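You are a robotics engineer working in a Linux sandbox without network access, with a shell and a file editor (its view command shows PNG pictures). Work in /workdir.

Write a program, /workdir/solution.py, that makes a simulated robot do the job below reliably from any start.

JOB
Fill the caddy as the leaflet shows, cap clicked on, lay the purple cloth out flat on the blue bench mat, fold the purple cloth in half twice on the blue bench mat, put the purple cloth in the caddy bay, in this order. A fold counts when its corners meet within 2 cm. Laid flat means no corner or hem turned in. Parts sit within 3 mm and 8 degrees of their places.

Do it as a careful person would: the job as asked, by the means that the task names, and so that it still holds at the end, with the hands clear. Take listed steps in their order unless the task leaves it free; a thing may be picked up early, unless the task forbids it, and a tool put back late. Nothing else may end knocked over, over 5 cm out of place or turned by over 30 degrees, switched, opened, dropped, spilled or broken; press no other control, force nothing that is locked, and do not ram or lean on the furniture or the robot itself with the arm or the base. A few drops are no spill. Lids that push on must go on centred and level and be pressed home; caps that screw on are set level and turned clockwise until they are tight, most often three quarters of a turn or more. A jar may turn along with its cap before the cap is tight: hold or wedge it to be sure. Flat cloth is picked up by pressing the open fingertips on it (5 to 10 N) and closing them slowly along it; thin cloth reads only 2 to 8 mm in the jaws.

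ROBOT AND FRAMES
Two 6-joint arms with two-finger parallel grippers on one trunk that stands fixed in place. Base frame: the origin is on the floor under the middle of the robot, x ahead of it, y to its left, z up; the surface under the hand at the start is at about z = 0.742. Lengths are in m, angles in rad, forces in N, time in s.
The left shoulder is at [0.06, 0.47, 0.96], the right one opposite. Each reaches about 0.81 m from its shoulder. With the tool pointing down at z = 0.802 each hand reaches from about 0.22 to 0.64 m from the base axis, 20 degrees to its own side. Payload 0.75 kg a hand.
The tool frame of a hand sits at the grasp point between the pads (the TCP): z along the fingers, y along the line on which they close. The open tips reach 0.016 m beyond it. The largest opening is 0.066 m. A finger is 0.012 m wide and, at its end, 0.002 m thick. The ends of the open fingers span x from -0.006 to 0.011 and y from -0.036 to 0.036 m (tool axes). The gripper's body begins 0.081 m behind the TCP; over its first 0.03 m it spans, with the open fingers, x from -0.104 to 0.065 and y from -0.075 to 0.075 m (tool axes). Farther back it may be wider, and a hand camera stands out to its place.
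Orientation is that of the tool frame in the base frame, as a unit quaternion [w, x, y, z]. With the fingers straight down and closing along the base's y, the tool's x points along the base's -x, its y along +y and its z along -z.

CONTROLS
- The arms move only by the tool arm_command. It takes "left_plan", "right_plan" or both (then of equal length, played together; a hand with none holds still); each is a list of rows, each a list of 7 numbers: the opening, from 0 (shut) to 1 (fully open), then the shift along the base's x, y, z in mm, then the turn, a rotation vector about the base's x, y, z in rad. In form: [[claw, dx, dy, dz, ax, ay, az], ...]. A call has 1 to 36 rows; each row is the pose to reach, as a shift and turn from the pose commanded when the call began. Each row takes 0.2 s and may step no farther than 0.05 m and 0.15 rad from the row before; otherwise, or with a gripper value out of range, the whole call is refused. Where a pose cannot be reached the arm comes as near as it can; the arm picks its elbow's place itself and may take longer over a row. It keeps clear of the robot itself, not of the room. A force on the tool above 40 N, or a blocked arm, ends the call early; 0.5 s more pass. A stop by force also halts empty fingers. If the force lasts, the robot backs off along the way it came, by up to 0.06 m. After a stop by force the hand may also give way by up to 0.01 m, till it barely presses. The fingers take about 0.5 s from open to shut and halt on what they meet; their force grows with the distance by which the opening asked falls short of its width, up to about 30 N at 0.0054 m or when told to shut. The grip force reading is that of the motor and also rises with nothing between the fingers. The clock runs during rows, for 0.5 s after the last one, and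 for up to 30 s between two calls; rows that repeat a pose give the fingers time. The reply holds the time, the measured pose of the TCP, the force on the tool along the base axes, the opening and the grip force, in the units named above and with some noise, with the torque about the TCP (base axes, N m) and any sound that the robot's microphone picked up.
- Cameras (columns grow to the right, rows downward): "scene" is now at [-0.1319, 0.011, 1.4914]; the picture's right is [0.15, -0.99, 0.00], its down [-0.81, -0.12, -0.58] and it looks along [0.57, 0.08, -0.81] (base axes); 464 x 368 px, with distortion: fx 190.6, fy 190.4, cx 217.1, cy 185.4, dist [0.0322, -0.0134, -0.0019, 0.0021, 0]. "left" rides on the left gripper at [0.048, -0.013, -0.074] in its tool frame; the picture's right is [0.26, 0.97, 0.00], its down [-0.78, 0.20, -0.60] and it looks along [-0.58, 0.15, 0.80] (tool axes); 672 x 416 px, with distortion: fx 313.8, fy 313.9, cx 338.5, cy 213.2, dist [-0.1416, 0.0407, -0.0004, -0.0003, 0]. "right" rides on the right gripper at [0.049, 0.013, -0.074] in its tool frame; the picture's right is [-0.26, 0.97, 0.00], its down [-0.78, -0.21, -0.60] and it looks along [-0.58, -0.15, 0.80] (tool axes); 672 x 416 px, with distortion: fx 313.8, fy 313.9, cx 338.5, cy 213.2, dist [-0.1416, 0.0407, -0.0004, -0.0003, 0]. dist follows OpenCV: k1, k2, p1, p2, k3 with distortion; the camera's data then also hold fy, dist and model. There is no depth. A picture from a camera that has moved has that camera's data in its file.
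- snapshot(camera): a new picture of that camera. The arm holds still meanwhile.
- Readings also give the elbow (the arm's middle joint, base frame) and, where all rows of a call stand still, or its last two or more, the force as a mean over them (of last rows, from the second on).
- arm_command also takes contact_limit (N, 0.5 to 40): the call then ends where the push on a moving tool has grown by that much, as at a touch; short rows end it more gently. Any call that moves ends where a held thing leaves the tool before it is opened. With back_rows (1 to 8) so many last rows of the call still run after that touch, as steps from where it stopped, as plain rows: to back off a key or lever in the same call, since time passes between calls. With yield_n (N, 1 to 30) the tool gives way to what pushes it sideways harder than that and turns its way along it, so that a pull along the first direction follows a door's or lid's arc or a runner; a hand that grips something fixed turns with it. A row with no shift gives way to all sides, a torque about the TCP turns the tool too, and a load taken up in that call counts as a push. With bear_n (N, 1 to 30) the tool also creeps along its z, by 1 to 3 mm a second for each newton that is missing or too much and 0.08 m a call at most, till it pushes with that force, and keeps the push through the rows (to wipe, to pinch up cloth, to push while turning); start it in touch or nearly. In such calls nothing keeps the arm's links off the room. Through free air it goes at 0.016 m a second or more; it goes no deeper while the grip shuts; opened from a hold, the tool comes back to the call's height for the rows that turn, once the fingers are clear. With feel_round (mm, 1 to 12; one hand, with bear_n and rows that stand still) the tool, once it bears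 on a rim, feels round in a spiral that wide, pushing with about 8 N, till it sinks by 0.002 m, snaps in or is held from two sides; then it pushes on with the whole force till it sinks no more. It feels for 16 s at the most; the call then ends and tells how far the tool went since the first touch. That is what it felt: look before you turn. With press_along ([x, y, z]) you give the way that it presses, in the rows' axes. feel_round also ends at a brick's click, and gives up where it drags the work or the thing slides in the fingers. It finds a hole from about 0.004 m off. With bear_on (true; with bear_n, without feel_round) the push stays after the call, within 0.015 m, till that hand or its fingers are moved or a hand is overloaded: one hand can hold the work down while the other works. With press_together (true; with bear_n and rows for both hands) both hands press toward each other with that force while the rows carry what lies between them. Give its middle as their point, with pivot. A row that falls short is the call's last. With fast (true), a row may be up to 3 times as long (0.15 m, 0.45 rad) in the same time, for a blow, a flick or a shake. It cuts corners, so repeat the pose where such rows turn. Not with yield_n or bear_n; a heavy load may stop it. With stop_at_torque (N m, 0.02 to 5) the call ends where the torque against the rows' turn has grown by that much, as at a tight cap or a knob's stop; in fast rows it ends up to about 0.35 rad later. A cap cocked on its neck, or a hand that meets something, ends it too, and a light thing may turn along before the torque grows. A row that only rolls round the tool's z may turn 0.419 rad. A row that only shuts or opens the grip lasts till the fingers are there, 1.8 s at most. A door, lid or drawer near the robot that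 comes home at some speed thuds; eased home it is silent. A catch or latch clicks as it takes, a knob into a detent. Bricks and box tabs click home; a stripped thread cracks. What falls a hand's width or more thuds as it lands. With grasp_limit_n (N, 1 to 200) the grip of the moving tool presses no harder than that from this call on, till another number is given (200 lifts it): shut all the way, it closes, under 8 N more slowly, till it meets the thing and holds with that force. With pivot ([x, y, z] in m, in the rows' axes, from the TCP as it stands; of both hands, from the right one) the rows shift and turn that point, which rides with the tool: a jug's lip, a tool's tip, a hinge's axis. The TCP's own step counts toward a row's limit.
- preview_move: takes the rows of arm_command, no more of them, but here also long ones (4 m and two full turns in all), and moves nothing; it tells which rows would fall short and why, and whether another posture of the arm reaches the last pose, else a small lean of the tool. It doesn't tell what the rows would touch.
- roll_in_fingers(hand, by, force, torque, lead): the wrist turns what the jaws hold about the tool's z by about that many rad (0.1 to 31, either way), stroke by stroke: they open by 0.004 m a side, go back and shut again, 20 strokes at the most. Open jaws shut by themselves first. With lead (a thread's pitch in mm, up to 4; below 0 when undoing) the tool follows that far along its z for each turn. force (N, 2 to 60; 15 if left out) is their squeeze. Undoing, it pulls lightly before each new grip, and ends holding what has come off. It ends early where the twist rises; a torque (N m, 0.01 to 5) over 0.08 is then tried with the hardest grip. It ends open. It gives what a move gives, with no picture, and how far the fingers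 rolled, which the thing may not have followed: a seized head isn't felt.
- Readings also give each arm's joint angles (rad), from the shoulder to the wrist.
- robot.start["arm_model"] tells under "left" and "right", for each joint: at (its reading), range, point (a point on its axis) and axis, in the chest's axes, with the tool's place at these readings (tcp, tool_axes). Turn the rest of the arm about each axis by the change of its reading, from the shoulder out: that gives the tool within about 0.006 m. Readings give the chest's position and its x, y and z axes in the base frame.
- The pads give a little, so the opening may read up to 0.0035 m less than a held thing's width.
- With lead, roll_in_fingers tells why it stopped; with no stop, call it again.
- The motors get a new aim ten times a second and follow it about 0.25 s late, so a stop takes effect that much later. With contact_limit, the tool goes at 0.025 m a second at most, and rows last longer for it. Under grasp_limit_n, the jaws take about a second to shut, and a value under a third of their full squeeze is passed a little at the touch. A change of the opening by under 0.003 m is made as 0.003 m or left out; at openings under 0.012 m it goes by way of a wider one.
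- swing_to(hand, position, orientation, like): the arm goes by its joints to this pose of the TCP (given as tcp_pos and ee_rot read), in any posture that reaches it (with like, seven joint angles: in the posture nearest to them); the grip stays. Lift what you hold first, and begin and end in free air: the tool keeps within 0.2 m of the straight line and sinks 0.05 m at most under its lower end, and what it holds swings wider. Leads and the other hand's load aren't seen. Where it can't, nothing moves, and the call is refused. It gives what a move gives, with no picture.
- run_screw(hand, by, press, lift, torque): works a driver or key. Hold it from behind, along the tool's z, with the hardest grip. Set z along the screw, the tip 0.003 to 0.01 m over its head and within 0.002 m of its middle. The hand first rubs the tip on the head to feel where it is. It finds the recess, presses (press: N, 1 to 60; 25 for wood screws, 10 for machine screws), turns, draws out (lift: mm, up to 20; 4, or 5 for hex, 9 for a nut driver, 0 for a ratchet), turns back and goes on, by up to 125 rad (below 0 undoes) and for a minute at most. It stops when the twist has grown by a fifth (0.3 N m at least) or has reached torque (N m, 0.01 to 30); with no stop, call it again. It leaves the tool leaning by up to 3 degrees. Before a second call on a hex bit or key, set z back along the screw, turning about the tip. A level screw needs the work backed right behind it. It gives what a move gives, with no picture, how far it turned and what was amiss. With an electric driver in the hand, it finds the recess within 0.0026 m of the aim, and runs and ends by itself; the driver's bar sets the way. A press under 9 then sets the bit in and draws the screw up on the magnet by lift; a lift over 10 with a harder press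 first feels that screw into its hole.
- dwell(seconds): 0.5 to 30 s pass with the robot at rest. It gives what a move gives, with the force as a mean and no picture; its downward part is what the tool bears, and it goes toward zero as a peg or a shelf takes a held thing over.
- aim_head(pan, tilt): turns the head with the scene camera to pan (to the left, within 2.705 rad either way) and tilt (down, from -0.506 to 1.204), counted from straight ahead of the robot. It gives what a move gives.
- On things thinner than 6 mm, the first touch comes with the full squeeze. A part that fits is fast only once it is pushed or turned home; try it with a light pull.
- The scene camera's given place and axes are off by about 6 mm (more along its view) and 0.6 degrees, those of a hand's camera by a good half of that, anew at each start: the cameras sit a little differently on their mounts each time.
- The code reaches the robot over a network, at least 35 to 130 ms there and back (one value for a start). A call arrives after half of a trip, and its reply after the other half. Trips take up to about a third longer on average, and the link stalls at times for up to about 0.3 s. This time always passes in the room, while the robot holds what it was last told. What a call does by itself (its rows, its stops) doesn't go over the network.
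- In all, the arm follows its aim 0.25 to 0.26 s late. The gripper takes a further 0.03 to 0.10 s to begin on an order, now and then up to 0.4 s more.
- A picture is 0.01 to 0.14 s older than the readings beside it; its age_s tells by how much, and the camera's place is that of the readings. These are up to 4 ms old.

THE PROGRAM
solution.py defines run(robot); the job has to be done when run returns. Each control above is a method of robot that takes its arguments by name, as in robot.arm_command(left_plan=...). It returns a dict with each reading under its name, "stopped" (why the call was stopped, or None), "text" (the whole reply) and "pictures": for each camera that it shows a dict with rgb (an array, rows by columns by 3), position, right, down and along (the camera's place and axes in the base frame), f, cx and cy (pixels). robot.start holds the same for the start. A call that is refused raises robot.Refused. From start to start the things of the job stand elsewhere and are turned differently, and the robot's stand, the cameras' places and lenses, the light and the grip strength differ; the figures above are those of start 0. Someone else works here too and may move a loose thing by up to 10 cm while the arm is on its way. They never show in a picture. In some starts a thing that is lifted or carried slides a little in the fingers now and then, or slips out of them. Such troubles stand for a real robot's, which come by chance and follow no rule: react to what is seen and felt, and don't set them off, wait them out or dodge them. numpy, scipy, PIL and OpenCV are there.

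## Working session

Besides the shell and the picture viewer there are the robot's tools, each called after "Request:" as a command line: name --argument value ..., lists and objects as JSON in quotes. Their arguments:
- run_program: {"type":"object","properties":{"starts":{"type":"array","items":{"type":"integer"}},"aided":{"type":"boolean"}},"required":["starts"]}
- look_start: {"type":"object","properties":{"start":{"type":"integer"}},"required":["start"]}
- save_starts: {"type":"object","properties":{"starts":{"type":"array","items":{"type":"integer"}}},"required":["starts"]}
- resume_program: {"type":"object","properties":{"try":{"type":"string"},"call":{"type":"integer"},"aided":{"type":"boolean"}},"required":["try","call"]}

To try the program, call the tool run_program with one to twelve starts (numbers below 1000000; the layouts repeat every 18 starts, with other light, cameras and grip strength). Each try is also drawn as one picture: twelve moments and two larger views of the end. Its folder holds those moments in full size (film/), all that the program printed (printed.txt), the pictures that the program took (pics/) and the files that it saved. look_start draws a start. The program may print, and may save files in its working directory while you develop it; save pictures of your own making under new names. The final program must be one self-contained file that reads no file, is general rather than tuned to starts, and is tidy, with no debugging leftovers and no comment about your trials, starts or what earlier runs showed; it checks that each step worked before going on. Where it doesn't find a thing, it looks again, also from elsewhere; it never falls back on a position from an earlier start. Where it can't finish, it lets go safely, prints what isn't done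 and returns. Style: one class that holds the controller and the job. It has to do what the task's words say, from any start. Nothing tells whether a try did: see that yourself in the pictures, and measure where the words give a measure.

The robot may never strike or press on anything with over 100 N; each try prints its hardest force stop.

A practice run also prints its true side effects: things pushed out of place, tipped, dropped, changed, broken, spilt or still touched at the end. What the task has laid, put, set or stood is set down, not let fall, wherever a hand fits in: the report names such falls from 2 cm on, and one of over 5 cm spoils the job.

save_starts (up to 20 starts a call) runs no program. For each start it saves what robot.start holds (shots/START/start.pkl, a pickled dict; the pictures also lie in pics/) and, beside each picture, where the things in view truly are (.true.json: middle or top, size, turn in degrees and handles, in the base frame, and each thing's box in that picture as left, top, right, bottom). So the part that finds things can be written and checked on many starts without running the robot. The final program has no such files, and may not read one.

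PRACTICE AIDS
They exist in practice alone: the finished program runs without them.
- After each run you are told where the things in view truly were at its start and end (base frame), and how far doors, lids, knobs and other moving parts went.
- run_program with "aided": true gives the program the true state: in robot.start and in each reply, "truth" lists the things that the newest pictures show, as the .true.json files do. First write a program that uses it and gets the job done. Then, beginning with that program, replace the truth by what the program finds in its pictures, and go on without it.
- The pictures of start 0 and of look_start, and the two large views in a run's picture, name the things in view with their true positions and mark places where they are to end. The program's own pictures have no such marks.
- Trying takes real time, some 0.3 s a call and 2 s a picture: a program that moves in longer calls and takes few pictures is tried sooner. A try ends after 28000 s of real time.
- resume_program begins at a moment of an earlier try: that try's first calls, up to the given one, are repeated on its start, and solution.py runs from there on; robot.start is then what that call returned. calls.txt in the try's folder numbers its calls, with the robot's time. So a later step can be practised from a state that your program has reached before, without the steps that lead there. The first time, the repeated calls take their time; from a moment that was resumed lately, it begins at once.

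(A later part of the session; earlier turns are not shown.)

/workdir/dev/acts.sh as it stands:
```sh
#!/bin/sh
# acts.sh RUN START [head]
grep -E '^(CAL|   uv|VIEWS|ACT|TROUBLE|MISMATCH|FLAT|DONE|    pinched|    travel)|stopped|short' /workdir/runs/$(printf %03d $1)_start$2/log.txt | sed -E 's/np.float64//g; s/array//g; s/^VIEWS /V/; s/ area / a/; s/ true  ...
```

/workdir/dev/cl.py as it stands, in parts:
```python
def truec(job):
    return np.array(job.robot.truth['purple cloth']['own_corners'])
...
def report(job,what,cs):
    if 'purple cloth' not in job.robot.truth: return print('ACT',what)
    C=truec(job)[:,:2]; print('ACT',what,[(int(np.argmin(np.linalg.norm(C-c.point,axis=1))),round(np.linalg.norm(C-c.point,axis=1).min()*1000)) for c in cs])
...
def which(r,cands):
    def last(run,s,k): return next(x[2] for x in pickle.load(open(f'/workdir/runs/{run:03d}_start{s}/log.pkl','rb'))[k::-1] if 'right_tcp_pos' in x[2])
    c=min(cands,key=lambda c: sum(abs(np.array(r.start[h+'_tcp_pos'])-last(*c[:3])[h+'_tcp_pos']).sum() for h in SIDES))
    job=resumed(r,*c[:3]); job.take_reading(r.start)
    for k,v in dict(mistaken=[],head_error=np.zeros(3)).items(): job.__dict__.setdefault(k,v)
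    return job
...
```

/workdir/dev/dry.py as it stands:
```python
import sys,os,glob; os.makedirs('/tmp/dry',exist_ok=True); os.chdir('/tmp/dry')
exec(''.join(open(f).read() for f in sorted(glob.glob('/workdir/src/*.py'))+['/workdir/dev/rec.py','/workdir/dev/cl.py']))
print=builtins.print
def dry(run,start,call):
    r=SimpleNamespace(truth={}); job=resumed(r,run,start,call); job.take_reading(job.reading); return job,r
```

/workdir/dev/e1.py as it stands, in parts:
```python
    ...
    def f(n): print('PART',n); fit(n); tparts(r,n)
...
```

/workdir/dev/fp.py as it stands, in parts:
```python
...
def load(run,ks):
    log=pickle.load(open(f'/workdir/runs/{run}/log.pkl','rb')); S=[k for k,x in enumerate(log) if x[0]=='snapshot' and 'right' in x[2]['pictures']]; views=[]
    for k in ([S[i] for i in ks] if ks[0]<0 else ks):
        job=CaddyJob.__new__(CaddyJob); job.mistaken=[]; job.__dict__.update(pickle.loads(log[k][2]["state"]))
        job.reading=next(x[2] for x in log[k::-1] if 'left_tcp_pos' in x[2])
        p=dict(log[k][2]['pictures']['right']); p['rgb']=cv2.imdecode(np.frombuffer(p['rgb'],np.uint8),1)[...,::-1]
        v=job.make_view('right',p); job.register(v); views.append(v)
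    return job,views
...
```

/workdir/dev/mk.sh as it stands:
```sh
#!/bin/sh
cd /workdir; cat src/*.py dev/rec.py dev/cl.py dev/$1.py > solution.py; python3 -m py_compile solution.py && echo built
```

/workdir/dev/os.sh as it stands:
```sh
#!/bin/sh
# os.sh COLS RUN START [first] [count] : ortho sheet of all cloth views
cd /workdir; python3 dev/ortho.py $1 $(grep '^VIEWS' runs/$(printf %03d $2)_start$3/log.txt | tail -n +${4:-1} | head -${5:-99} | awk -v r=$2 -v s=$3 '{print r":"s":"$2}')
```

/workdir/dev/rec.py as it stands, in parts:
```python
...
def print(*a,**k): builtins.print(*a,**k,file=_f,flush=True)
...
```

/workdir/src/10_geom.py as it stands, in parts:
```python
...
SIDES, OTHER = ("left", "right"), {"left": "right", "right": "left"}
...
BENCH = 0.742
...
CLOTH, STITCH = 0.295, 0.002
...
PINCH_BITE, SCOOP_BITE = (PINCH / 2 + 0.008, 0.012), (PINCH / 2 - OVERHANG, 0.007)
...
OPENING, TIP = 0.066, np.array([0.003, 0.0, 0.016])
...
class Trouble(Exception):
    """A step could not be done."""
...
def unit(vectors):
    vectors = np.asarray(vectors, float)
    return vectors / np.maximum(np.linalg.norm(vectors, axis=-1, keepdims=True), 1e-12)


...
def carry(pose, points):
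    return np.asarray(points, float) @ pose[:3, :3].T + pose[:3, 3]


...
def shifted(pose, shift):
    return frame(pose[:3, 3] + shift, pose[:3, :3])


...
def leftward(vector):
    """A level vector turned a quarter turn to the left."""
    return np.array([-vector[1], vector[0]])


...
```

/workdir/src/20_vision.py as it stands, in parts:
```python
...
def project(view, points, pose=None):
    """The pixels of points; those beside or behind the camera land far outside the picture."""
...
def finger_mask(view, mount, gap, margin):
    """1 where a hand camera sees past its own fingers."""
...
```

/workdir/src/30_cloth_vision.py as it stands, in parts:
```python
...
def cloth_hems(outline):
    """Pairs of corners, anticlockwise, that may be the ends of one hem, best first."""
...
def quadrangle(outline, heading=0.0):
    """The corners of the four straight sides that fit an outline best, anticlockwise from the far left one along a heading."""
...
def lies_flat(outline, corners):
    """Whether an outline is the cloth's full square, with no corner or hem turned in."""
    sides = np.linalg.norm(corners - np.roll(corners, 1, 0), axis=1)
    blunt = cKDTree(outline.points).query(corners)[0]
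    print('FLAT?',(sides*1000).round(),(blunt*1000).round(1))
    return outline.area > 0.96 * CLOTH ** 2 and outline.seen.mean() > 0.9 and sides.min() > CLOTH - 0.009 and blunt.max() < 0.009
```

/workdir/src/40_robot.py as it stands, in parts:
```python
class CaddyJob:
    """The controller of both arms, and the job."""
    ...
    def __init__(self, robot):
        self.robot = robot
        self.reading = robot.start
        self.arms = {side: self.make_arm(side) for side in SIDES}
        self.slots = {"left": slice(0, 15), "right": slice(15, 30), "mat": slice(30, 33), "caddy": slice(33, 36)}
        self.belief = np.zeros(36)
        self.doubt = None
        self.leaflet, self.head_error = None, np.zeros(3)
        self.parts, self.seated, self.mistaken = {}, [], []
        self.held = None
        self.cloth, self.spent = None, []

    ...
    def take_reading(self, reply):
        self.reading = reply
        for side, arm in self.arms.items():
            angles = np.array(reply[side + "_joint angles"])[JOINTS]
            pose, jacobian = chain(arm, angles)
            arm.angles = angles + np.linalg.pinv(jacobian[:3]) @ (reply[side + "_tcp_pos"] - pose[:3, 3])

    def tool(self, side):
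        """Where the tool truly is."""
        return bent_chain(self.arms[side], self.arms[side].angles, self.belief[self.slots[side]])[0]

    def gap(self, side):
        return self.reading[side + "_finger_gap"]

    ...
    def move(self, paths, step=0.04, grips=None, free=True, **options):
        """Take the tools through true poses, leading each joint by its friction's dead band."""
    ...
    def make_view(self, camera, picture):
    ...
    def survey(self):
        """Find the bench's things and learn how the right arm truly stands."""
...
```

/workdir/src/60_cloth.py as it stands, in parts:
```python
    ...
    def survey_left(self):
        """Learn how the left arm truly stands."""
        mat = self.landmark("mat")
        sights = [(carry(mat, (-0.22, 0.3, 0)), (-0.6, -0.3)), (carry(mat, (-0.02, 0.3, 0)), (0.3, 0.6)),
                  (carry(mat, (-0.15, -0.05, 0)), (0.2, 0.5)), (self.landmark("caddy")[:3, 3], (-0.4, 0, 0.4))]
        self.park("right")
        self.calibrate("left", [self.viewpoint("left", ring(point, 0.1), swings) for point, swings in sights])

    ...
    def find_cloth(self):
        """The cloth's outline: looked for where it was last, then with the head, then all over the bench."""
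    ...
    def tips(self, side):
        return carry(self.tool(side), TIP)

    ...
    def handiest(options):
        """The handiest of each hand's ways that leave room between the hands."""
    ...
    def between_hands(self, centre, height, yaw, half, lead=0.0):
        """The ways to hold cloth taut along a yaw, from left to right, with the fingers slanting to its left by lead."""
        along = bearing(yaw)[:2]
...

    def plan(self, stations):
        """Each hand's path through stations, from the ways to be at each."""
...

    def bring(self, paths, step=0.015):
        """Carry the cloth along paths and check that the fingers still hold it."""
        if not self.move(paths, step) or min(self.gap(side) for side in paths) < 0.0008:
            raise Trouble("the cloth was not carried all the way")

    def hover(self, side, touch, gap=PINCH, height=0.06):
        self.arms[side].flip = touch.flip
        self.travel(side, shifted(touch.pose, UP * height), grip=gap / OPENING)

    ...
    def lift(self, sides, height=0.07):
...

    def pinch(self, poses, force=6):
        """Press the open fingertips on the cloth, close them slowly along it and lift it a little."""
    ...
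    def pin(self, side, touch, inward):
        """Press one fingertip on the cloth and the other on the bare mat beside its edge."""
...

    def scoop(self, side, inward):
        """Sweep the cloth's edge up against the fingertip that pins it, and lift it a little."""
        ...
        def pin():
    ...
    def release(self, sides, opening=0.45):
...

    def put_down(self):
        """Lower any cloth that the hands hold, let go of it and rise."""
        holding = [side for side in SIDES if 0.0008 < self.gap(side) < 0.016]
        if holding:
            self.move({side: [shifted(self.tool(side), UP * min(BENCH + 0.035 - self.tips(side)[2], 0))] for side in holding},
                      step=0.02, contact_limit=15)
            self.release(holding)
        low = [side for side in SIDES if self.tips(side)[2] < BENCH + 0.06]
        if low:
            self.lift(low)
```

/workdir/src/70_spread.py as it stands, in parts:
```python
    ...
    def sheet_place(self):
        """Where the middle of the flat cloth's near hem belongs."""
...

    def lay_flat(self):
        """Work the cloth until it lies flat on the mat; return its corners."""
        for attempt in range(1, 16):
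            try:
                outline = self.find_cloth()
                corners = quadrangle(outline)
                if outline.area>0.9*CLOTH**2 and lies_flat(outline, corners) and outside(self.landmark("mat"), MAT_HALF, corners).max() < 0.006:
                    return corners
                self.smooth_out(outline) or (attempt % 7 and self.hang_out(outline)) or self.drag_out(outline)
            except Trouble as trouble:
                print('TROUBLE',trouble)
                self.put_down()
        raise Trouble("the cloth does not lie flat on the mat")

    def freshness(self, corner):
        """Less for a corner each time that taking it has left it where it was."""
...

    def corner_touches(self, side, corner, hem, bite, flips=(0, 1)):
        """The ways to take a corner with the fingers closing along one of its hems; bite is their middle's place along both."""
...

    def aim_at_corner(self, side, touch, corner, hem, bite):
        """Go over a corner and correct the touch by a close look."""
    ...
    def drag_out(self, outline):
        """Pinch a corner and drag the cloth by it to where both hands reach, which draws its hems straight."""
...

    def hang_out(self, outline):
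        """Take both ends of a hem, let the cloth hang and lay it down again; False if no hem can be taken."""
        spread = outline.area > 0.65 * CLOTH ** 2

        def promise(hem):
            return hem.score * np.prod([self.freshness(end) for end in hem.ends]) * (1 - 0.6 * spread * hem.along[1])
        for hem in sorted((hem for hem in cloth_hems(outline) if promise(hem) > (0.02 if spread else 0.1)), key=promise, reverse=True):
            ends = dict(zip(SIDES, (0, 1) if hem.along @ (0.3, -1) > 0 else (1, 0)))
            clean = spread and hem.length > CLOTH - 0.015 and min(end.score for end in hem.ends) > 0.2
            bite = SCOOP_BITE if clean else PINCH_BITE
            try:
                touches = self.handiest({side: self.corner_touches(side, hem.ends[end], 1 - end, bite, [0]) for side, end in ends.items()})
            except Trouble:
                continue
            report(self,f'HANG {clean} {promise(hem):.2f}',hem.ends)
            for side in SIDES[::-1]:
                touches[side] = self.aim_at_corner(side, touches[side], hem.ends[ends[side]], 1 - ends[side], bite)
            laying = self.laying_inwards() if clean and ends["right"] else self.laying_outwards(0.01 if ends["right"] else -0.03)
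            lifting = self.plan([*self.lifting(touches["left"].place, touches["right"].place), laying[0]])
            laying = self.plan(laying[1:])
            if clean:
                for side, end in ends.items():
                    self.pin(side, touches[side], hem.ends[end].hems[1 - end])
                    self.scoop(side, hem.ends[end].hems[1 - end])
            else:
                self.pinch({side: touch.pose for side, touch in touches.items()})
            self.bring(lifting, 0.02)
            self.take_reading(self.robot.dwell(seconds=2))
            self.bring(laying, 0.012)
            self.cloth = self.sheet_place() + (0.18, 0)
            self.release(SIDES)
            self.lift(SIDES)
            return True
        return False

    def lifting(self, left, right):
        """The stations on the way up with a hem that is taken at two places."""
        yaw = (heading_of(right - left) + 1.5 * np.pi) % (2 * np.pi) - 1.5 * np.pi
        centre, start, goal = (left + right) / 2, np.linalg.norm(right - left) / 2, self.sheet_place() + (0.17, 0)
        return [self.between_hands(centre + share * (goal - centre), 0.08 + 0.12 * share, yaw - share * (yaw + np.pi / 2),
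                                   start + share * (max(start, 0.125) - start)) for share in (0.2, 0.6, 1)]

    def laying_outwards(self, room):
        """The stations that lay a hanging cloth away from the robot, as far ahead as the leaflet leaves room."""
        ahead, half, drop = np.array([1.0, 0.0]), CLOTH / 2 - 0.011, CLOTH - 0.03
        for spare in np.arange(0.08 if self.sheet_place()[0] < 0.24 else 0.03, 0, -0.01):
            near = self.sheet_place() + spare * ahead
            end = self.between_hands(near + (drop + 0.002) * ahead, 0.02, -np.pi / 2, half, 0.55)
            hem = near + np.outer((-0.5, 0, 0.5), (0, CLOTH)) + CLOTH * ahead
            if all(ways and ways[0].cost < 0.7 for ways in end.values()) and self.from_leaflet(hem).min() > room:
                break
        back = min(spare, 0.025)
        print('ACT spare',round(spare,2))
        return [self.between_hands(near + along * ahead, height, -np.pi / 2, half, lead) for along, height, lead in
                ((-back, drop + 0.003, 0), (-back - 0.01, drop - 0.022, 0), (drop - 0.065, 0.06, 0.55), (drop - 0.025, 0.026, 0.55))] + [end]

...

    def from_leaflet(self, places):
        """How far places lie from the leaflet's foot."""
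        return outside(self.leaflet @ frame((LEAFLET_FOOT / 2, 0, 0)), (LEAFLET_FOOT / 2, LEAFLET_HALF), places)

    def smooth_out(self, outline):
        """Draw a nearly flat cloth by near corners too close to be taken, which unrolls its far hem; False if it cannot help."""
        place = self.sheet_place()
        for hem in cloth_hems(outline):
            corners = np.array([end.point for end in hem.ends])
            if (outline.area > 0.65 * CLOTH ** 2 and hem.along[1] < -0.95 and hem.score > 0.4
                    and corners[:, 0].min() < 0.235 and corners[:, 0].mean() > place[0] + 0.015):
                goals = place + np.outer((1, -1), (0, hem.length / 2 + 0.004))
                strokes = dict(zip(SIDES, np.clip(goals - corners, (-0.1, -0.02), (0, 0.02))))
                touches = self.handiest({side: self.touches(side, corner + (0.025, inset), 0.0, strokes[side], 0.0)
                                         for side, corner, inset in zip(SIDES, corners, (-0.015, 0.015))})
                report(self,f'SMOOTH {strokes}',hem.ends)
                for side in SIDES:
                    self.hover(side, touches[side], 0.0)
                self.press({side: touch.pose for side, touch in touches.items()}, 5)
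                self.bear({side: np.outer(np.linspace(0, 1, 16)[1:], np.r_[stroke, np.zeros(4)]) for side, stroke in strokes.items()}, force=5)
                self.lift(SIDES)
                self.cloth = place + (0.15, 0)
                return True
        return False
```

```bash
cd /workdir && cp -r src old/src13 && python3 - <<'E'
import re
p='src/70_spread.py'; s=open(p).read()
a=s.index('    def hang_out('); b=s.index('    def lifting(')
s=s[:a]+'''    def hang_out(self, outline):
        """Take both ends of a hem, let the cloth hang and lay it down again; False if no hem can be taken."""
        spread = outline.area > 0.65 * CLOTH ** 2

        def promise(hem):
            just_held = np.linalg.norm((hem.ends[0].point + hem.ends[1].point) / 2 - self.last_hem) < 0.07
            return hem.score * np.prod([self.freshness(end) for end in hem.ends]) * (0.1 if just_held else 1 + 0.5 * abs(hem.along[1]))
        for hem in sorted((hem for hem in cloth_hems(outline) if promise(hem) > (0.02 if spread else 0.1)), key=promise, reverse=True):
            inwards = hem.along @ (0.3, -1) > 0
            ends = dict(zip(SIDES, (0, 1) if inwards else (1, 0)))
            clean = spread and hem.length > CLOTH - 0.015 and min(end.score for end in hem.ends) > 0.2
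            bite = SCOOP_BITE if clean else PINCH_BITE
            try:
                touches = self.handiest({side: self.corner_touches(side, hem.ends[end], 1 - end, bite, [0]) for side, end in ends.items()})
            except Trouble:
                continue
            report(self,f'HANG {"S" if clean else "P"}{"in" if inwards else "out"} {promise(hem):.2f}',hem.ends)
            for side in SIDES[::-1]:
                touches[side] = self.aim_at_corner(side, touches[side], hem.ends[ends[side]], 1 - ends[side], bite)
            laying = self.laying(inwards, CLOTH / 2 - (0.007 if clean else 0.015))
            lifting = self.plan([*self.lifting(touches["left"].place, touches["right"].place), laying[0]])
            laying = self.plan(laying[1:])
            if clean:
                for side, end in ends.items():
                    self.pin(side, touches[side], hem.ends[end].hems[1 - end])
                    self.scoop(side, hem.ends[end].hems[1 - end])
            else:
                self.pinch({side: touch.pose for side, touch in touches.items()})
            self.bring(lifting, 0.02, free=False)
            self.take_reading(self.robot.dwell(seconds=2))
            self.bring(laying, 0.012, free=False)
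            self.last_hem = (self.tips("left") + self.tips("right"))[:2] / 2
            self.cloth = self.last_hem + (0.14 if inwards else -0.14, 0)
            self.release(SIDES)
            self.lift(SIDES)
            return True
        return False

'''+s[b:]
a=s.index('    def laying_outwards('); b=s.index('    def from_leaflet(')
s=s[:a]+'''    def laying(self, inwards, half):
        """The stations that set a hanging cloth's lower hem on the mat, lay the cloth down from there and draw it taut."""
        edge, y = self.sheet_place()
        for far in np.arange(max(edge + 0.34, 0.57), 0.5, -0.01):
            if self.from_leaflet(np.outer((-0.5, 0, 0.5), (0, CLOTH)) + (far, y)).min() > 0.005:
                break
        if inwards:
            start, end, leads = far, max(far - 0.335, edge + 0.015, 0.215), (0.3, 0.3, 0, -0.3, -0.4, -0.45)
        else:
            start, end, leads = max(far - 0.35, 0.19), far - 0.015, (0, 0, 0.3, 0.5, 0.55, 0.55)
        print('ACT lay',round(start,3),round(end,3))
        way = np.sign(end - start)
        return [self.between_hands(np.array([x, y]), height, -np.pi / 2, half, lead) for x, height, lead in zip(
            [*(start + way * np.array([0, 0.03, 0.145, 0.255])), end - 0.03 * way, end], (0.30, 0.262, 0.17, 0.06, 0.028, 0.016), leads)]

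'''+s[b:]
s=s.replace("self.smooth_out(outline) or (attempt % 7","(attempt % 7")
a=s.index('\n    def smooth_out(')
open('old/smooth_out.py','w').write(s[a:]); s=s[:a]
open(p,'w').write(s)
p='src/40_robot.py'; s=open(p).read()
s=s.replace("self.cloth, self.spent = None, []","self.cloth, self.spent, self.last_hem = None, [], np.zeros(2)")
open(p,'w').write(s)
p='src/60_cloth.py'; s=open(p).read()
a=s.index('    def bring('); b=s.index('    def hover(')
s=s[:a]+'''    def bring(self, paths, step=0.015, free=True):
        """Carry the cloth along paths, going on after a harmless stop, and check that the fingers still hold it."""
        for _ in range(3):
            done = self.move(paths, step, free=free)
            if min(self.gap(side) for side in paths) < 0.0008 or "force" in (self.reading["stopped"] or ""):
                break
            misses = np.max([[np.linalg.norm((self.tool(side) - pose)[:3, 3]) for pose in path] for side, path in paths.items()], 0)
            if done or misses[-1] < 0.015:
                return
            paths = {side: path[min(np.argmin(misses) + 1, len(path) - 1):] for side, path in paths.items()}
        raise Trouble("the cloth was not carried all the way")

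'''+s[b:]
a=s.index('    def put_down(')
s=s[:a]+'''    def put_down(self):
        """Lower any cloth that the hands hold, clear of the trunk, let go of it and rise."""
        holding = [side for side in SIDES if 0.0008 < self.gap(side) < 0.016]
        if holding:
            x, _, z = np.min([self.tips(side) for side in holding], 0)
            shift = (np.clip(0.33 - x, 0, max(z - BENCH - 0.035, 0)), 0, min(BENCH + 0.035 - z, 0))
            self.move({side: [shifted(self.tool(side), shift)] for side in holding}, step=0.02, contact_limit=15)
            self.release(holding)
        low = [side for side in SIDES if self.tips(side)[2] < BENCH + 0.06]
        if low:
            self.lift(low)
'''
open(p,'w').write(s)
E
sed -i 's/dict(mistaken=\[\],head_error=np.zeros(3))/dict(mistaken=[],head_error=np.zeros(3),last_hem=np.zeros(2))/' dev/cl.py
cat > dev/e47.py <<'E'
def main(r):
    job=CaddyJob(r); r.job=job
    job.survey(); job.survey_left()
    for k in range(7):
        o=job.find_cloth(); c=quadrangle(o)
        if o.area>0.8*CLOTH**2:
            ok=lies_flat(o,c); C=truec(job); print('ACT',ok,(np.linalg.norm(C-np.roll(C,-1,0),axis=1)*1000).round().astype(int),((C[:,2]-BENCH)*1000).round().astype(int),C[:,0].round(2))
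            if ok: break
        if k==6: break
        try: job.hang_out(o) or job.drag_out(o)
        except Trouble as t: print('TROUBLE',t); job.put_down()
E
sh dev/mk.sh e47
```

```text
built
```

Request:
run_program --starts '[1,2,5,11]' --aided true

```text
start 1: the program ran to its end; ended at 250 s after 98 calls; force stops 0; side effects: none; picture: runs/100_start1/film.png
truly, at the start (base frame, m): screen cleaner bottle middle [0.648, -0.327, 0.791], turned -80.0 degrees; swab tube middle [0.531, -0.343, 0.784], turned -100.0 degrees; dust brush middle [0.499, -0.453, 0.793], turned -108.0 degrees; spray cap middle [0.611, -0.434, 0.756], turned 99.0 degrees; purple cloth middle [0.441, 0.315, 0.755], its own corners [[0.45, 0.382, 0.748], [0.411, 0.316, 0.741], [0.44, 0.197, 0.741], [0.53, 0.372, 0.741]], 24% lying open; blue bench mat top [0.455, -0.15, 0.742], turned -90.0 degrees; caddy bay top [0.301, -0.335, 0.746], turned -90.0 degrees; cleaning caddy middle [0.335, -0.335, 0.757], turned -90.0 degrees; slim battery middle [0.53, -0.665, 0.756], turned -90.0 degrees
truly, at the end (base frame, m): screen cleaner bottle middle [0.648, -0.327, 0.791], turned -80.0 degrees; swab tube middle [0.531, -0.343, 0.784], turned -100.0 degrees; dust brush middle [0.499, -0.453, 0.793], turned -108.0 degrees; spray cap middle [0.611, -0.434, 0.756], turned 99.0 degrees; purple cloth middle [0.353, -0.007, 0.743], its own corners [[0.21, 0.145, 0.743], [0.204, -0.15, 0.747], [0.499, -0.157, 0.743], [0.501, 0.137, 0.743]], 99% lying open; blue bench mat top [0.455, -0.15, 0.742], turned -90.0 degrees; caddy bay top [0.301, -0.335, 0.746], turned -90.0 degrees; cleaning caddy middle [0.335, -0.335, 0.757], turned -90.0 degrees; back cover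 middle [0.385, -0.755, 0.748], turned -95.0 degrees; slim battery middle [0.53, -0.665, 0.756], turned -90.0 degrees; leaflet middle [0.69, -0.021, 0.875], turned -98.0 degrees; board rest middle [0.53, -0.755, 0.747], turned -90.0 degrees

start 2: the program ran to its end; ended at 430 s after 177 calls; force stops 0; side effects: none; picture: runs/100_start2/film.png
truly, at the start (base frame, m): screen cleaner bottle middle [0.667, -0.368, 0.791], turned 75.0 degrees; swab tube middle [0.611, -0.435, 0.784], turned -158.0 degrees; dust brush middle [0.513, -0.465, 0.793], turned -114.0 degrees; spray cap middle [0.558, -0.4, 0.756], turned -14.0 degrees; purple cloth middle [0.383, 0.35, 0.755], its own corners [[0.433, 0.407, 0.746], [0.349, 0.379, 0.741], [0.28, 0.267, 0.741], [0.485, 0.322, 0.741]], 26% lying open; blue bench mat top [0.455, -0.15, 0.742], turned -90.0 degrees; caddy bay top [0.301, -0.335, 0.746], turned -90.0 degrees; cleaning caddy middle [0.335, -0.335, 0.757], turned -90.0 degrees; leaflet middle [0.657, -0.084, 0.875], turned -105.0 degrees
truly, at the end (base frame, m): screen cleaner bottle middle [0.667, -0.368, 0.791], turned 75.0 degrees; swab tube middle [0.611, -0.435, 0.784], turned -158.0 degrees; dust brush middle [0.513, -0.465, 0.793], turned -114.0 degrees; spray cap middle [0.558, -0.4, 0.756], turned -14.0 degrees; purple cloth middle [0.395, -0.015, 0.744], its own corners [[0.248, 0.117, 0.743], [0.266, -0.175, 0.75], [0.537, -0.145, 0.743], [0.523, 0.146, 0.751]], 97% lying open; blue bench mat top [0.455, -0.15, 0.742], turned -90.0 degrees; caddy bay top [0.301, -0.335, 0.746], turned -90.0 degrees; cleaning caddy middle [0.335, -0.335, 0.757], turned -90.0 degrees; leaflet middle [0.657, -0.084, 0.875],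 turned -105.0 degrees; back cover middle [0.385, -0.755, 0.748], turned -95.0 degrees; slim battery middle [0.53, -0.665, 0.756], turned -90.0 degrees; main board middle [0.53, -0.755, 0.756], turned -90.0 degrees; board rest middle [0.53, -0.755, 0.747], turned -90.0 degrees

start 5: the program ran to its end; ended at 413 s after 168 calls; force stops 0; side effects: none; picture: runs/100_start5/film.png
truly, at the start (base frame, m): screen cleaner bottle middle [0.647, -0.424, 0.791], turned -117.0 degrees; swab tube middle [0.618, -0.549, 0.784], turned -84.0 degrees; dust brush middle [0.651, -0.476, 0.793], turned -113.0 degrees; spray cap middle [0.559, -0.263, 0.756], turned 166.0 degrees; purple cloth middle [0.451, 0.186, 0.754], its own corners [[0.46, 0.247, 0.744], [0.408, 0.181, 0.741], [0.442, 0.055, 0.743], [0.541, 0.257, 0.741]], 29% lying open; blue bench mat top [0.555, -0.25, 0.742], turned -90.0 degrees; caddy bay top [0.401, -0.435, 0.746], turned -90.0 degrees; back cover middle [0.485, -0.855, 0.748], turned -95.0 degrees; phone frame middle [0.485, -0.955, 0.745], turned -86.0 degrees
truly, at the end (base frame, m): screen cleaner bottle middle [0.647, -0.424, 0.791], turned -117.0 degrees; swab tube middle [0.618, -0.549, 0.784], turned -84.0 degrees; dust brush middle [0.651, -0.476, 0.793], turned -113.0 degrees; spray cap middle [0.559, -0.263, 0.756], turned 166.0 degrees; purple cloth middle [0.443, -0.086, 0.747], its own corners [[0.272, -0.078, 0.743], [0.334, -0.202, 0.743], [0.623, -0.195, 0.751], [0.504, 0.069, 0.751]], 74% lying open; blue bench mat top [0.555, -0.25, 0.742], turned -90.0 degrees; caddy bay top [0.401, -0.435, 0.746], turned -90.0 degrees; cleaning caddy middle [0.435, -0.435, 0.757], turned -90.0 degrees

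start 11: the program ran to its end; ended at 251 s after 100 calls; force stops 0; side effects: none; picture: runs/100_start11/film.png
truly, at the start (base frame, m): screen cleaner bottle middle [0.661, -0.244, 0.791], turned 107.0 degrees; swab tube middle [0.62, -0.195, 0.784], turned 104.0 degrees; dust brush middle [0.663, -0.35, 0.793], turned -111.0 degrees; spray cap middle [0.616, -0.41, 0.756], turned -122.0 degrees; purple cloth middle [0.493, 0.431, 0.755], its own corners [[0.548, 0.484, 0.748], [0.465, 0.466, 0.741], [0.384, 0.352, 0.741], [0.604, 0.406, 0.741]], 30% lying open; blue bench mat top [0.555, -0.1, 0.742], turned -90.0 degrees; caddy bay top [0.401, -0.285, 0.746], turned -90.0 degrees; back cover middle [0.485, -0.705, 0.748], turned -95.0 degrees; phone frame middle [0.485, -0.805, 0.745], turned -86.0 degrees
truly, at the end (base frame, m): screen cleaner bottle middle [0.661, -0.244, 0.791], turned 107.0 degrees; swab tube middle [0.62, -0.195, 0.784], turned 104.0 degrees; dust brush middle [0.663, -0.35, 0.793], turned -111.0 degrees; spray cap middle [0.616, -0.41, 0.756], turned -122.0 degrees; purple cloth middle [0.402, -0.006, 0.743], its own corners [[0.266, 0.149, 0.744], [0.258, -0.135, 0.755], [0.545, -0.16, 0.743], [0.554, 0.135, 0.743]], 99% lying open; blue bench mat top [0.555, -0.1, 0.742], turned -90.0 degrees; caddy bay top [0.401, -0.285, 0.746], turned -90.0 degrees; back cover middle [0.485, -0.705, 0.748], turned -95.0 degrees; cleaning caddy middle [0.435, -0.285, 0.757], turned -90.0 degrees; slim battery middle [0.63, -0.615, 0.756], turned -90.0 degrees
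```

```bash
cd /workdir; for s in 1 2 5 11; do echo "== $s"; sh dev/acts.sh 100 $s 99 90; done; sh dev/os.sh 7 100 2; cp pics/a.png pics/b.png; sh dev/os.sh 7 100 5; python3 -c "
import cv2,numpy as np
a,b=cv2.imread('pics/b.png'),cv2.imread('pics/a.png'); w=max(a.shape[1],b.shape[1]); f=lambda i:np.pad(i,((0,0),(0,w-i.shape[1]),(0,0))); c=np.vstack([f(a),f(b)]); print(c.shape); cv2.imwrite('pics/a.png',c)"
```

```text
== 1
CAL right [813, 810, 813, 812, 812] 813|CAL left [430, 435, 440, 448] 450
V25,27 a0.22 t0.24|DRAG [(2, 3)]|p [0.0028]
V42,44 a0.42 t0.44|HANG Pout 0.54 [(2, 3), (3, 3)]|lay 0.22 0.555|p [0.0024, 0.0029]
V62,64 a0.9 t0.88|FLAT? [290 263 296 279.] [1.5 2.8 5.5 3.2]|False [294 270 287 235] [1 4 1 1] [0.32 0.3  0.57 0.55]|HANG Sin 1.38 [(0, 1), (1, 2)]|lay 0.57 0.235|p scoop 0.002|p scoop 0.0017
V96,98 a1.0 t0.99|FLAT? [298 295 302 294.] [3.1 4  5.2 3.1]|True [295 295 294 291] [1 5 1 1] [0.21 0.2  0.5  0.5 ]|
== 2
CAL right [783, 787, 786, 777, 771] 786|CAL left [389, 388, 389, 387] 399
V25,27 a0.25 t0.26|DRAG [(2, 3)]|#33 HL|p [0.0022]|#41 left hand out of reach, approached as far as the arm can: row 5 (row 5: joint 2 at its
V43,45 a0.46 t0.47|HANG Pout 0.83 [(2, 3), (3, 6)]|lay 0.19 0.515|#54 HL|p [0.0022, 0.0029]|#61 right hand out of reach, approached as far as the arm can: row 1 (row 1: the arm can't
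V65,67 a0.82 t0.8|FLAT? [249 287 267 271.] [4.9 2  8  6.5]|False [258 247 241 287] [1 5 1 1] [0.26 0.26 0.51 0.55]|HANG Pin 0.93 [(0, 3), (1, 4)]|lay 0.53 0.215|p [0.0024, 0.0026]
V85,87 a0.9 t0.91|FLAT? [299 264 293 273.] [1.7 1.3 4.8 3 ]|False [289 271 297 262] [1 1 1 2] [0.2  0.2  0.47 0.46]|HANG Sout 1.27 [(2, 4), (3, 6)]|lay 0.19 0.515|p scoop 0.0015|#107 HL|p scoop 0.0|T:the scoop took no cloth
V115,117 a0.89 t0.89|FLAT? [296 259 296 272.] [ 3.2  0.9  5.7 10.9]|False [289 260 289 255] [1 1 1 6] [0.2  0.2  0.46 0.46]|HANG Sout 0.37 [(2, 7), (3, 8)]|lay 0.19 0.515|p scoop 0.0011|p scoop 0.002
V149,151 a1.0 t0.99|FLAT? [294 300 302 291.] [ 0.7  4.3  3.3 13.9]|False [297 272 291 295] [1 8 1 9] [0.23 0.27 0.54 0.52]|HANG Sin 1.35 [(0, 1), (1, 5)]|lay 0.53 0.215|#157 left hand out of reach, approached as far as the arm can: row 3 (row 3: the arm would|#158 left hand out of reach, approached as far as the arm can: row 1 (row 1: the arm would|p scoop 0.0|T:the scoop took no cloth
V175,177 a0.98 t0.97|FLAT? [293 292 302 291.] [ 1.3 12.9  4.9 12.4]|False [293 273 291 277] [1 8 1 9] [0.25 0.27 0.54 0.52]|
== 5
CAL right [818, 813, 818, 820, 811] 820|CAL left [472, 490, 493, 500] 509
V25,27 a0.27 t0.29|DRAG [(2, 4)]|p [0.002]|#41 left hand out of reach, approached as far as the arm can: row 6 (row 6: joint 2 at its
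V43,45 a0.4 t0.41|HANG Pout 0.66 [(2, 5), (3, 2)]|lay 0.252 0.587|p [0.0022, 0.0027]
V63,65 a0.84 t0.84|FLAT? [285 257 285 266.] [3.8 9.7 8.2 0.3]|False [286 256 281 254] [1 3 4 1] [0.36 0.35 0.61 0.61]|HANG Sin 1.19 [(0, 5), (1, 7)]|lay 0.603 0.278|p scoop 0.0024|p scoop 0.0015
V96,98 a0.99 t0.98|FLAT? [297 292 295 298.] [ 1.5  7.5 12.1  5.5]|False [281 284 291 288] [-1  0  4  1] [0.26 0.26 0.55 0.54]|HANG Sout 1.30 [(2, 8), (3, 3)]|lay 0.253 0.588|p scoop 0.0|T:the scoop took no cloth
V115,117 a0.99 t0.97|FLAT? [299 288 295 300.] [10.1  7.3 12.1  6.6]|False [281 284 290 276] [-1  0  4  9] [0.26 0.26 0.55 0.53]|HANG Sout 0.16 [(2, 8), (3, 9)]|lay 0.253 0.588|p scoop 0.0017|p scoop 0.0015
V149,151 a1.0 t0.98|FLAT? [299 295 295 297.] [9.1 5.1 9.8 3.1]|False [283 284 279 291] [ 1  1 17 10] [0.32 0.34 0.62 0.62]|DRAG [(0, 5)]|p [0.0029]
V166,168 a0.74 t0.74|
== 11
CAL right [711, 710, 708, 709, 709] 710|CAL left [436, 450, 450, 461] 468
V25,27 a0.29 t0.3|DRAG [(2, 7)]|p [0.0022]|#40 left hand out of reach, approached as far as the arm can: row 3 (row 3: the arm is str
V42,44 a0.48 t0.48|HANG Pout 1.14 [(2, 6), (3, 6)]|lay 0.256 0.591|#52 HL|p [0.0022, 0.0022]
V63,65 a0.89 t0.86|FLAT? [296 258 279 292.] [ 5.5 14   6.7 10.6]|False [290 277 278 251] [1 2 1 1] [0.37 0.34 0.61 0.62]|HANG Sin 1.39 [(0, 8), (1, 4)]|lay 0.606 0.281|p scoop 0.0022|p scoop 0.0016
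V98,100 a1.01 t0.99|FLAT? [304 298 297 297.] [2.8 7.5 8.8 5.3]|True [284 288 295 288] [ 2 13  1  1] [0.27 0.26 0.55 0.55]|
(802, 2800, 3)
```

View /workdir/pics/a.png

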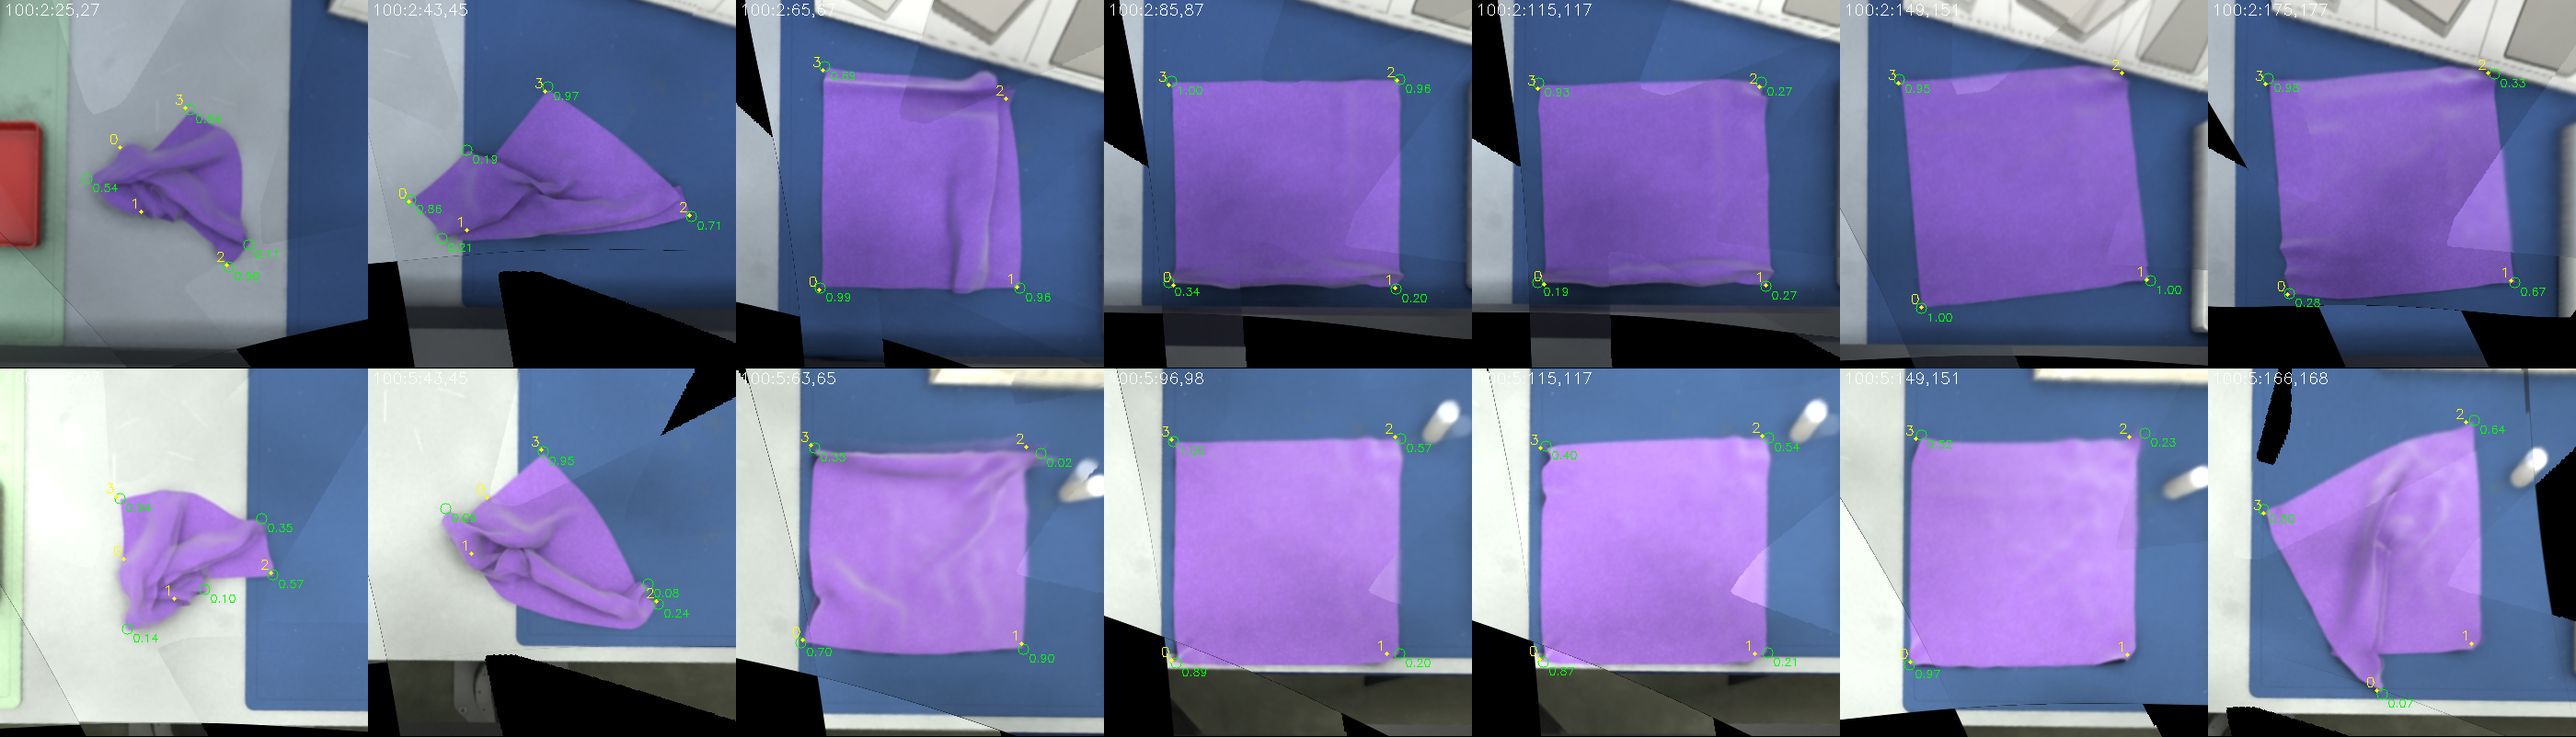

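```bash
cd /workdir && cat > dev/hj.py <<'E'
# hj.py RUN START... : held corners in the tool frame (x, y, up from the tip) during hangs, and after release
exec(open('/workdir/dev/dry.py').read())
run=int(sys.argv[1])
for start in map(int,sys.argv[2:]):
  log=pickle.load(open(f'/workdir/runs/{run:03d}_start{start}/log.pkl','rb')); C=None; held=None; out=[]
  f=lambda v:(v*1000).round().astype(int).tolist()
  for k,(n,kw,r) in enumerate(log):
    for t in r.get('truth') or []:
        if t['name']=='purple cloth': C=np.array(t['own_corners'])
    if 'left_tcp_pos' not in r or 'state' not in r: continue
    job=CaddyJob.__new__(CaddyJob); job.__dict__.update(pickle.loads(r['state'])); job.take_reading(r)
    both=max(r['left_finger_gap'],r['right_finger_gap'])<0.006 and min(r['left_finger_gap'],r['right_finger_gap'])>0.0005
    if both:
        idx=[int(np.argmin(np.linalg.norm(C-job.tips(h),axis=1))) for h in SIDES]
        out.append((k,[f((carry(np.linalg.inv(job.tool(h)),C[i])-TIP)*(1,1,-1)) for h,i in zip(SIDES,idx)],round(np.linalg.norm(job.tips('left')-job.tips('right'))*1000),[round((job.tips(h)[2]-BENCH)*1000) for h in SIDES],[r[h+'_finger_gap'] for h in SIDES]))
        held=idx; T=[job.tips(h) for h in SIDES]; cnt=0
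    elif held:
        cnt+=1
        if cnt==2:
            if len(out)>3: print(start,out[1][:2],out[-1],'after',[f(C[i]-(*t[:2],BENCH)) for i,t in zip(held,T)])
            held=None; out=[]
E
python3 dev/hj.py 100 1 2 5 11
```

```text
1 (53, [[17, 9, -22], [15, -5, -13]]) (57, [[12, -6, -6], [13, -10, -8]], 261, [11, 12], [0.0024, 0.0029]) after [[-1, 12, 1], [18, -13, 1]]
1 (86, [[5, -2, 4], [-1, 2, 18]]) (91, [[6, -3, 4], [-1, 2, 17]], 279, [18, 19], [0.0019, 0.0017]) after [[-28, 5, 1], [-32, -10, 5]]
2 (55, [[13, 13, -1], [14, -14, 2]]) (60, [[14, 11, -12], [12, -8, -10]], 221, [20, 15], [0.0022, 0.0024]) after [[46, 16, 1], [10, -1, 1]]
2 (76, [[14, -6, -14], [14, 6, -12]]) (80, [[13, -13, -10], [16, 11, -8]], 265, [17, 20], [0.0024, 0.0026]) after [[-14, 13, 1], [-20, -12, 1]]
2 (140, [[-1, -2, 13], [-4, -12, -8]]) (144, [[0, 0, 13], [-3, -12, -8]], 284, [12, 13], [0.0009, 0.0018]) after [[11, 4, 9], [24, -3, 1]]
5 (54, [[19, 9, -11], [5, -14, -10]]) (58, [[18, 15, -13], [7, -16, -15]], 262, [14, 10], [0.0022, 0.0027]) after [[28, 16, 1], [29, -3, 4]]
5 (87, [[6, 4, 3], [-14, -5, -3]]) (91, [[3, 4, 4], [-14, -4, 1]], 277, [21, 19], [0.002, 0.0015]) after [[-25, 14, -1], [-15, 10, 0]]
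5 (140, [[-6, 5, 14], [-19, -8, 16]]) (144, [[-3, 4, 12], [-20, -7, 13]], 275, [15, 13], [0.0015, 0.0015]) after [[32, 14, 10], [35, 10, 17]]
11 (53, [[10, 19, -1], [7, -14, 1]]) (58, [[7, 13, -17], [15, -9, -10]], 263, [12, 11], [0.0022, 0.0021]) after [[27, 0, 1], [26, -15, 1]]
11 (89, [[7, 6, 2], [-7, -1, 12]]) (93, [[3, 3, 5], [-8, 0, 15]], 280, [19, 19], [0.0022, 0.0015]) after [[-17, 8, 2], [-22, 4, 13]]
```

```bash
cd /workdir && for s in 1 2 5 11; do grep -E "^     (pin|down)|pinched scoop" runs/100_start$s/log.txt | sed -E 's/array//g; s/ +/ /g' | awk '/down/{d=$0; p=""; next} /pinched/{print d, p, "=>", $3; next} {p=p" "$2"/"$3*1000}'; done
```

```text
 down [([ 0.1, 1.1, -4.7])]  5.6/37 4.0/30.1 -2.4/23.8 2.3/16.7 2.4/2 => 0.002
 down [([-1.1, 0.6, -1.7])]  -3.4/38.3 10.1/30 8.4/23.2 4.4/16.3 -0.1/1.9 1.0/1.7 => 0.0017
 down [([ 1.4, -0.3, -2.7])]  -3.3/36.3 -1.5/28.6 -1.2/20.9 2.3/14.3 2.1/1.5 => 0.0015
 down [([ 0.5, -0.7, -2.8])]  -3.8/36.5 -5.1/28.4 -1.6/20.9 -1.5/13.9 -5.3/0 => 0.0
 down [([-0.1, -0.4, -2.8])]  -2.7/36.7 -2.6/28.4 -0.4/21.3 0.9/13.9 0.4/1.3 => 0.0011
 down [([ 1.2, 1.1, -2.8])]  -1.4/36.7 -1.1/28.8 0.3/21.3 0.5/13.9 0.6/1.8 => 0.002
 down [([1.9, 0.7, 8.6])]  3.2/36.7 -0.0/30.1 0.4/24.2 0.0/17.6 -4.8/0 1.3/0 1.4/0 1.5/0 1.5/0 1.5/0 1.4/0 1.4/0 => 0.0
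 down [([-0. , 0.5, -2.9])]  -0.6/37.7 -0.4/29.1 3.2/21.9 2.3/14.6 1.5/2.4 => 0.0024
 down [([-0.3, -0.6, -1.3])]  -4.4/37.4 3.4/30.3 4.2/23 2.8/15.6 -1.2/1.5 => 0.0015
 down [([ 1.1, 0.4, -2.5])]  -0.9/36.7 -0.6/29.9 -0.7/22.8 -1.7/15 -0.1/0 => 0.0
 down [([ 0.2, 0.2, -2.2])]  -2.5/36.7 -0.1/29.8 -1.6/22.4 0.4/14.6 0.8/1.7 => 0.0017
 down [([-0.3, 0.5, -1.2])]  -1.9/36.6 -1.0/29.2 -0.3/21.4 -0.0/14.3 2.7/6.3 2.8/1.5 => 0.0015
 down [([ 0.6, -0.3, -1.4])]  5.7/37 4.0/28.8 2.4/22.2 0.0/14.7 -0.7/2.9 0.7/2.4 => 0.0022
 down [([-0.2, -0.2, -1.7])]  -4.7/38.2 0.4/31.6 6.4/24.1 4.5/16.9 0.7/1.6 => 0.0016
```

```bash
cd /workdir && cat dev/dry.py | head -20; cat > dev/sp.py <<'E'
# sp.py RUN START k... : purple share on the mat round the place where the packet was scooped
exec(open('/workdir/dev/dry.py').read())
run,start=int(sys.argv[1]),int(sys.argv[2]); log=pickle.load(open(f'/workdir/runs/{run:03d}_start{start}/log.pkl','rb')); out=[]
for k in map(int,sys.argv[3:]):
    job=CaddyJob.__new__(CaddyJob); job.__dict__.update(pickle.loads(log[k][2]['state']))
    rd=next(x[2] for x in log[k::-1] if 'left_tcp_pos' in x[2]); job.take_reading(rd)
    p=dict(log[k][2]['pictures']['right']); p['rgb']=cv2.imdecode(np.frombuffer(p['rgb'],np.uint8),1)[...,::-1]
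    v=job.make_view('right',p); v.clear=finger_mask(v,job.arms['right'].mount,v.gap,4); pose=job.tool('right')@job.arms['right'].mount
    T=job.tool('right'); t=job.tips('right'); al=unit(np.r_[-T[:2,0],0]); inw=np.r_[leftward(al[:2]),0]
    o=np.r_[t[:2],BENCH+0.002]-0.063*inw
    im=np.ascontiguousarray(p['rgb'][...,::-1])
    for a in np.arange(-0.06,0.081,0.02):
        for b in (0,0.012,0.03):
            q=project(v,(o+a*al+b*inw)[None],pose)[0]; cv2.circle(im,tuple(int(x) for x in q),3,(0,0,255) if abs(a)<1e-6 else (0,255,0) if a>0 else (0,255,255),-1)
    out.append(im)
cv2.imwrite('/workdir/pics/a.png',np.hstack(out))
E
python3 dev/sp.py 99 202 255 277 300
```

```text
import sys,os,glob; os.makedirs('/tmp/dry',exist_ok=True); os.chdir('/tmp/dry')
exec(''.join(open(f).read() for f in sorted(glob.glob('/workdir/src/*.py'))+['/workdir/dev/rec.py','/workdir/dev/cl.py']))
print=builtins.print
def dry(run,start,call):
    r=SimpleNamespace(truth={}); job=resumed(r,run,start,call); job.take_reading(job.reading); return job,r
```

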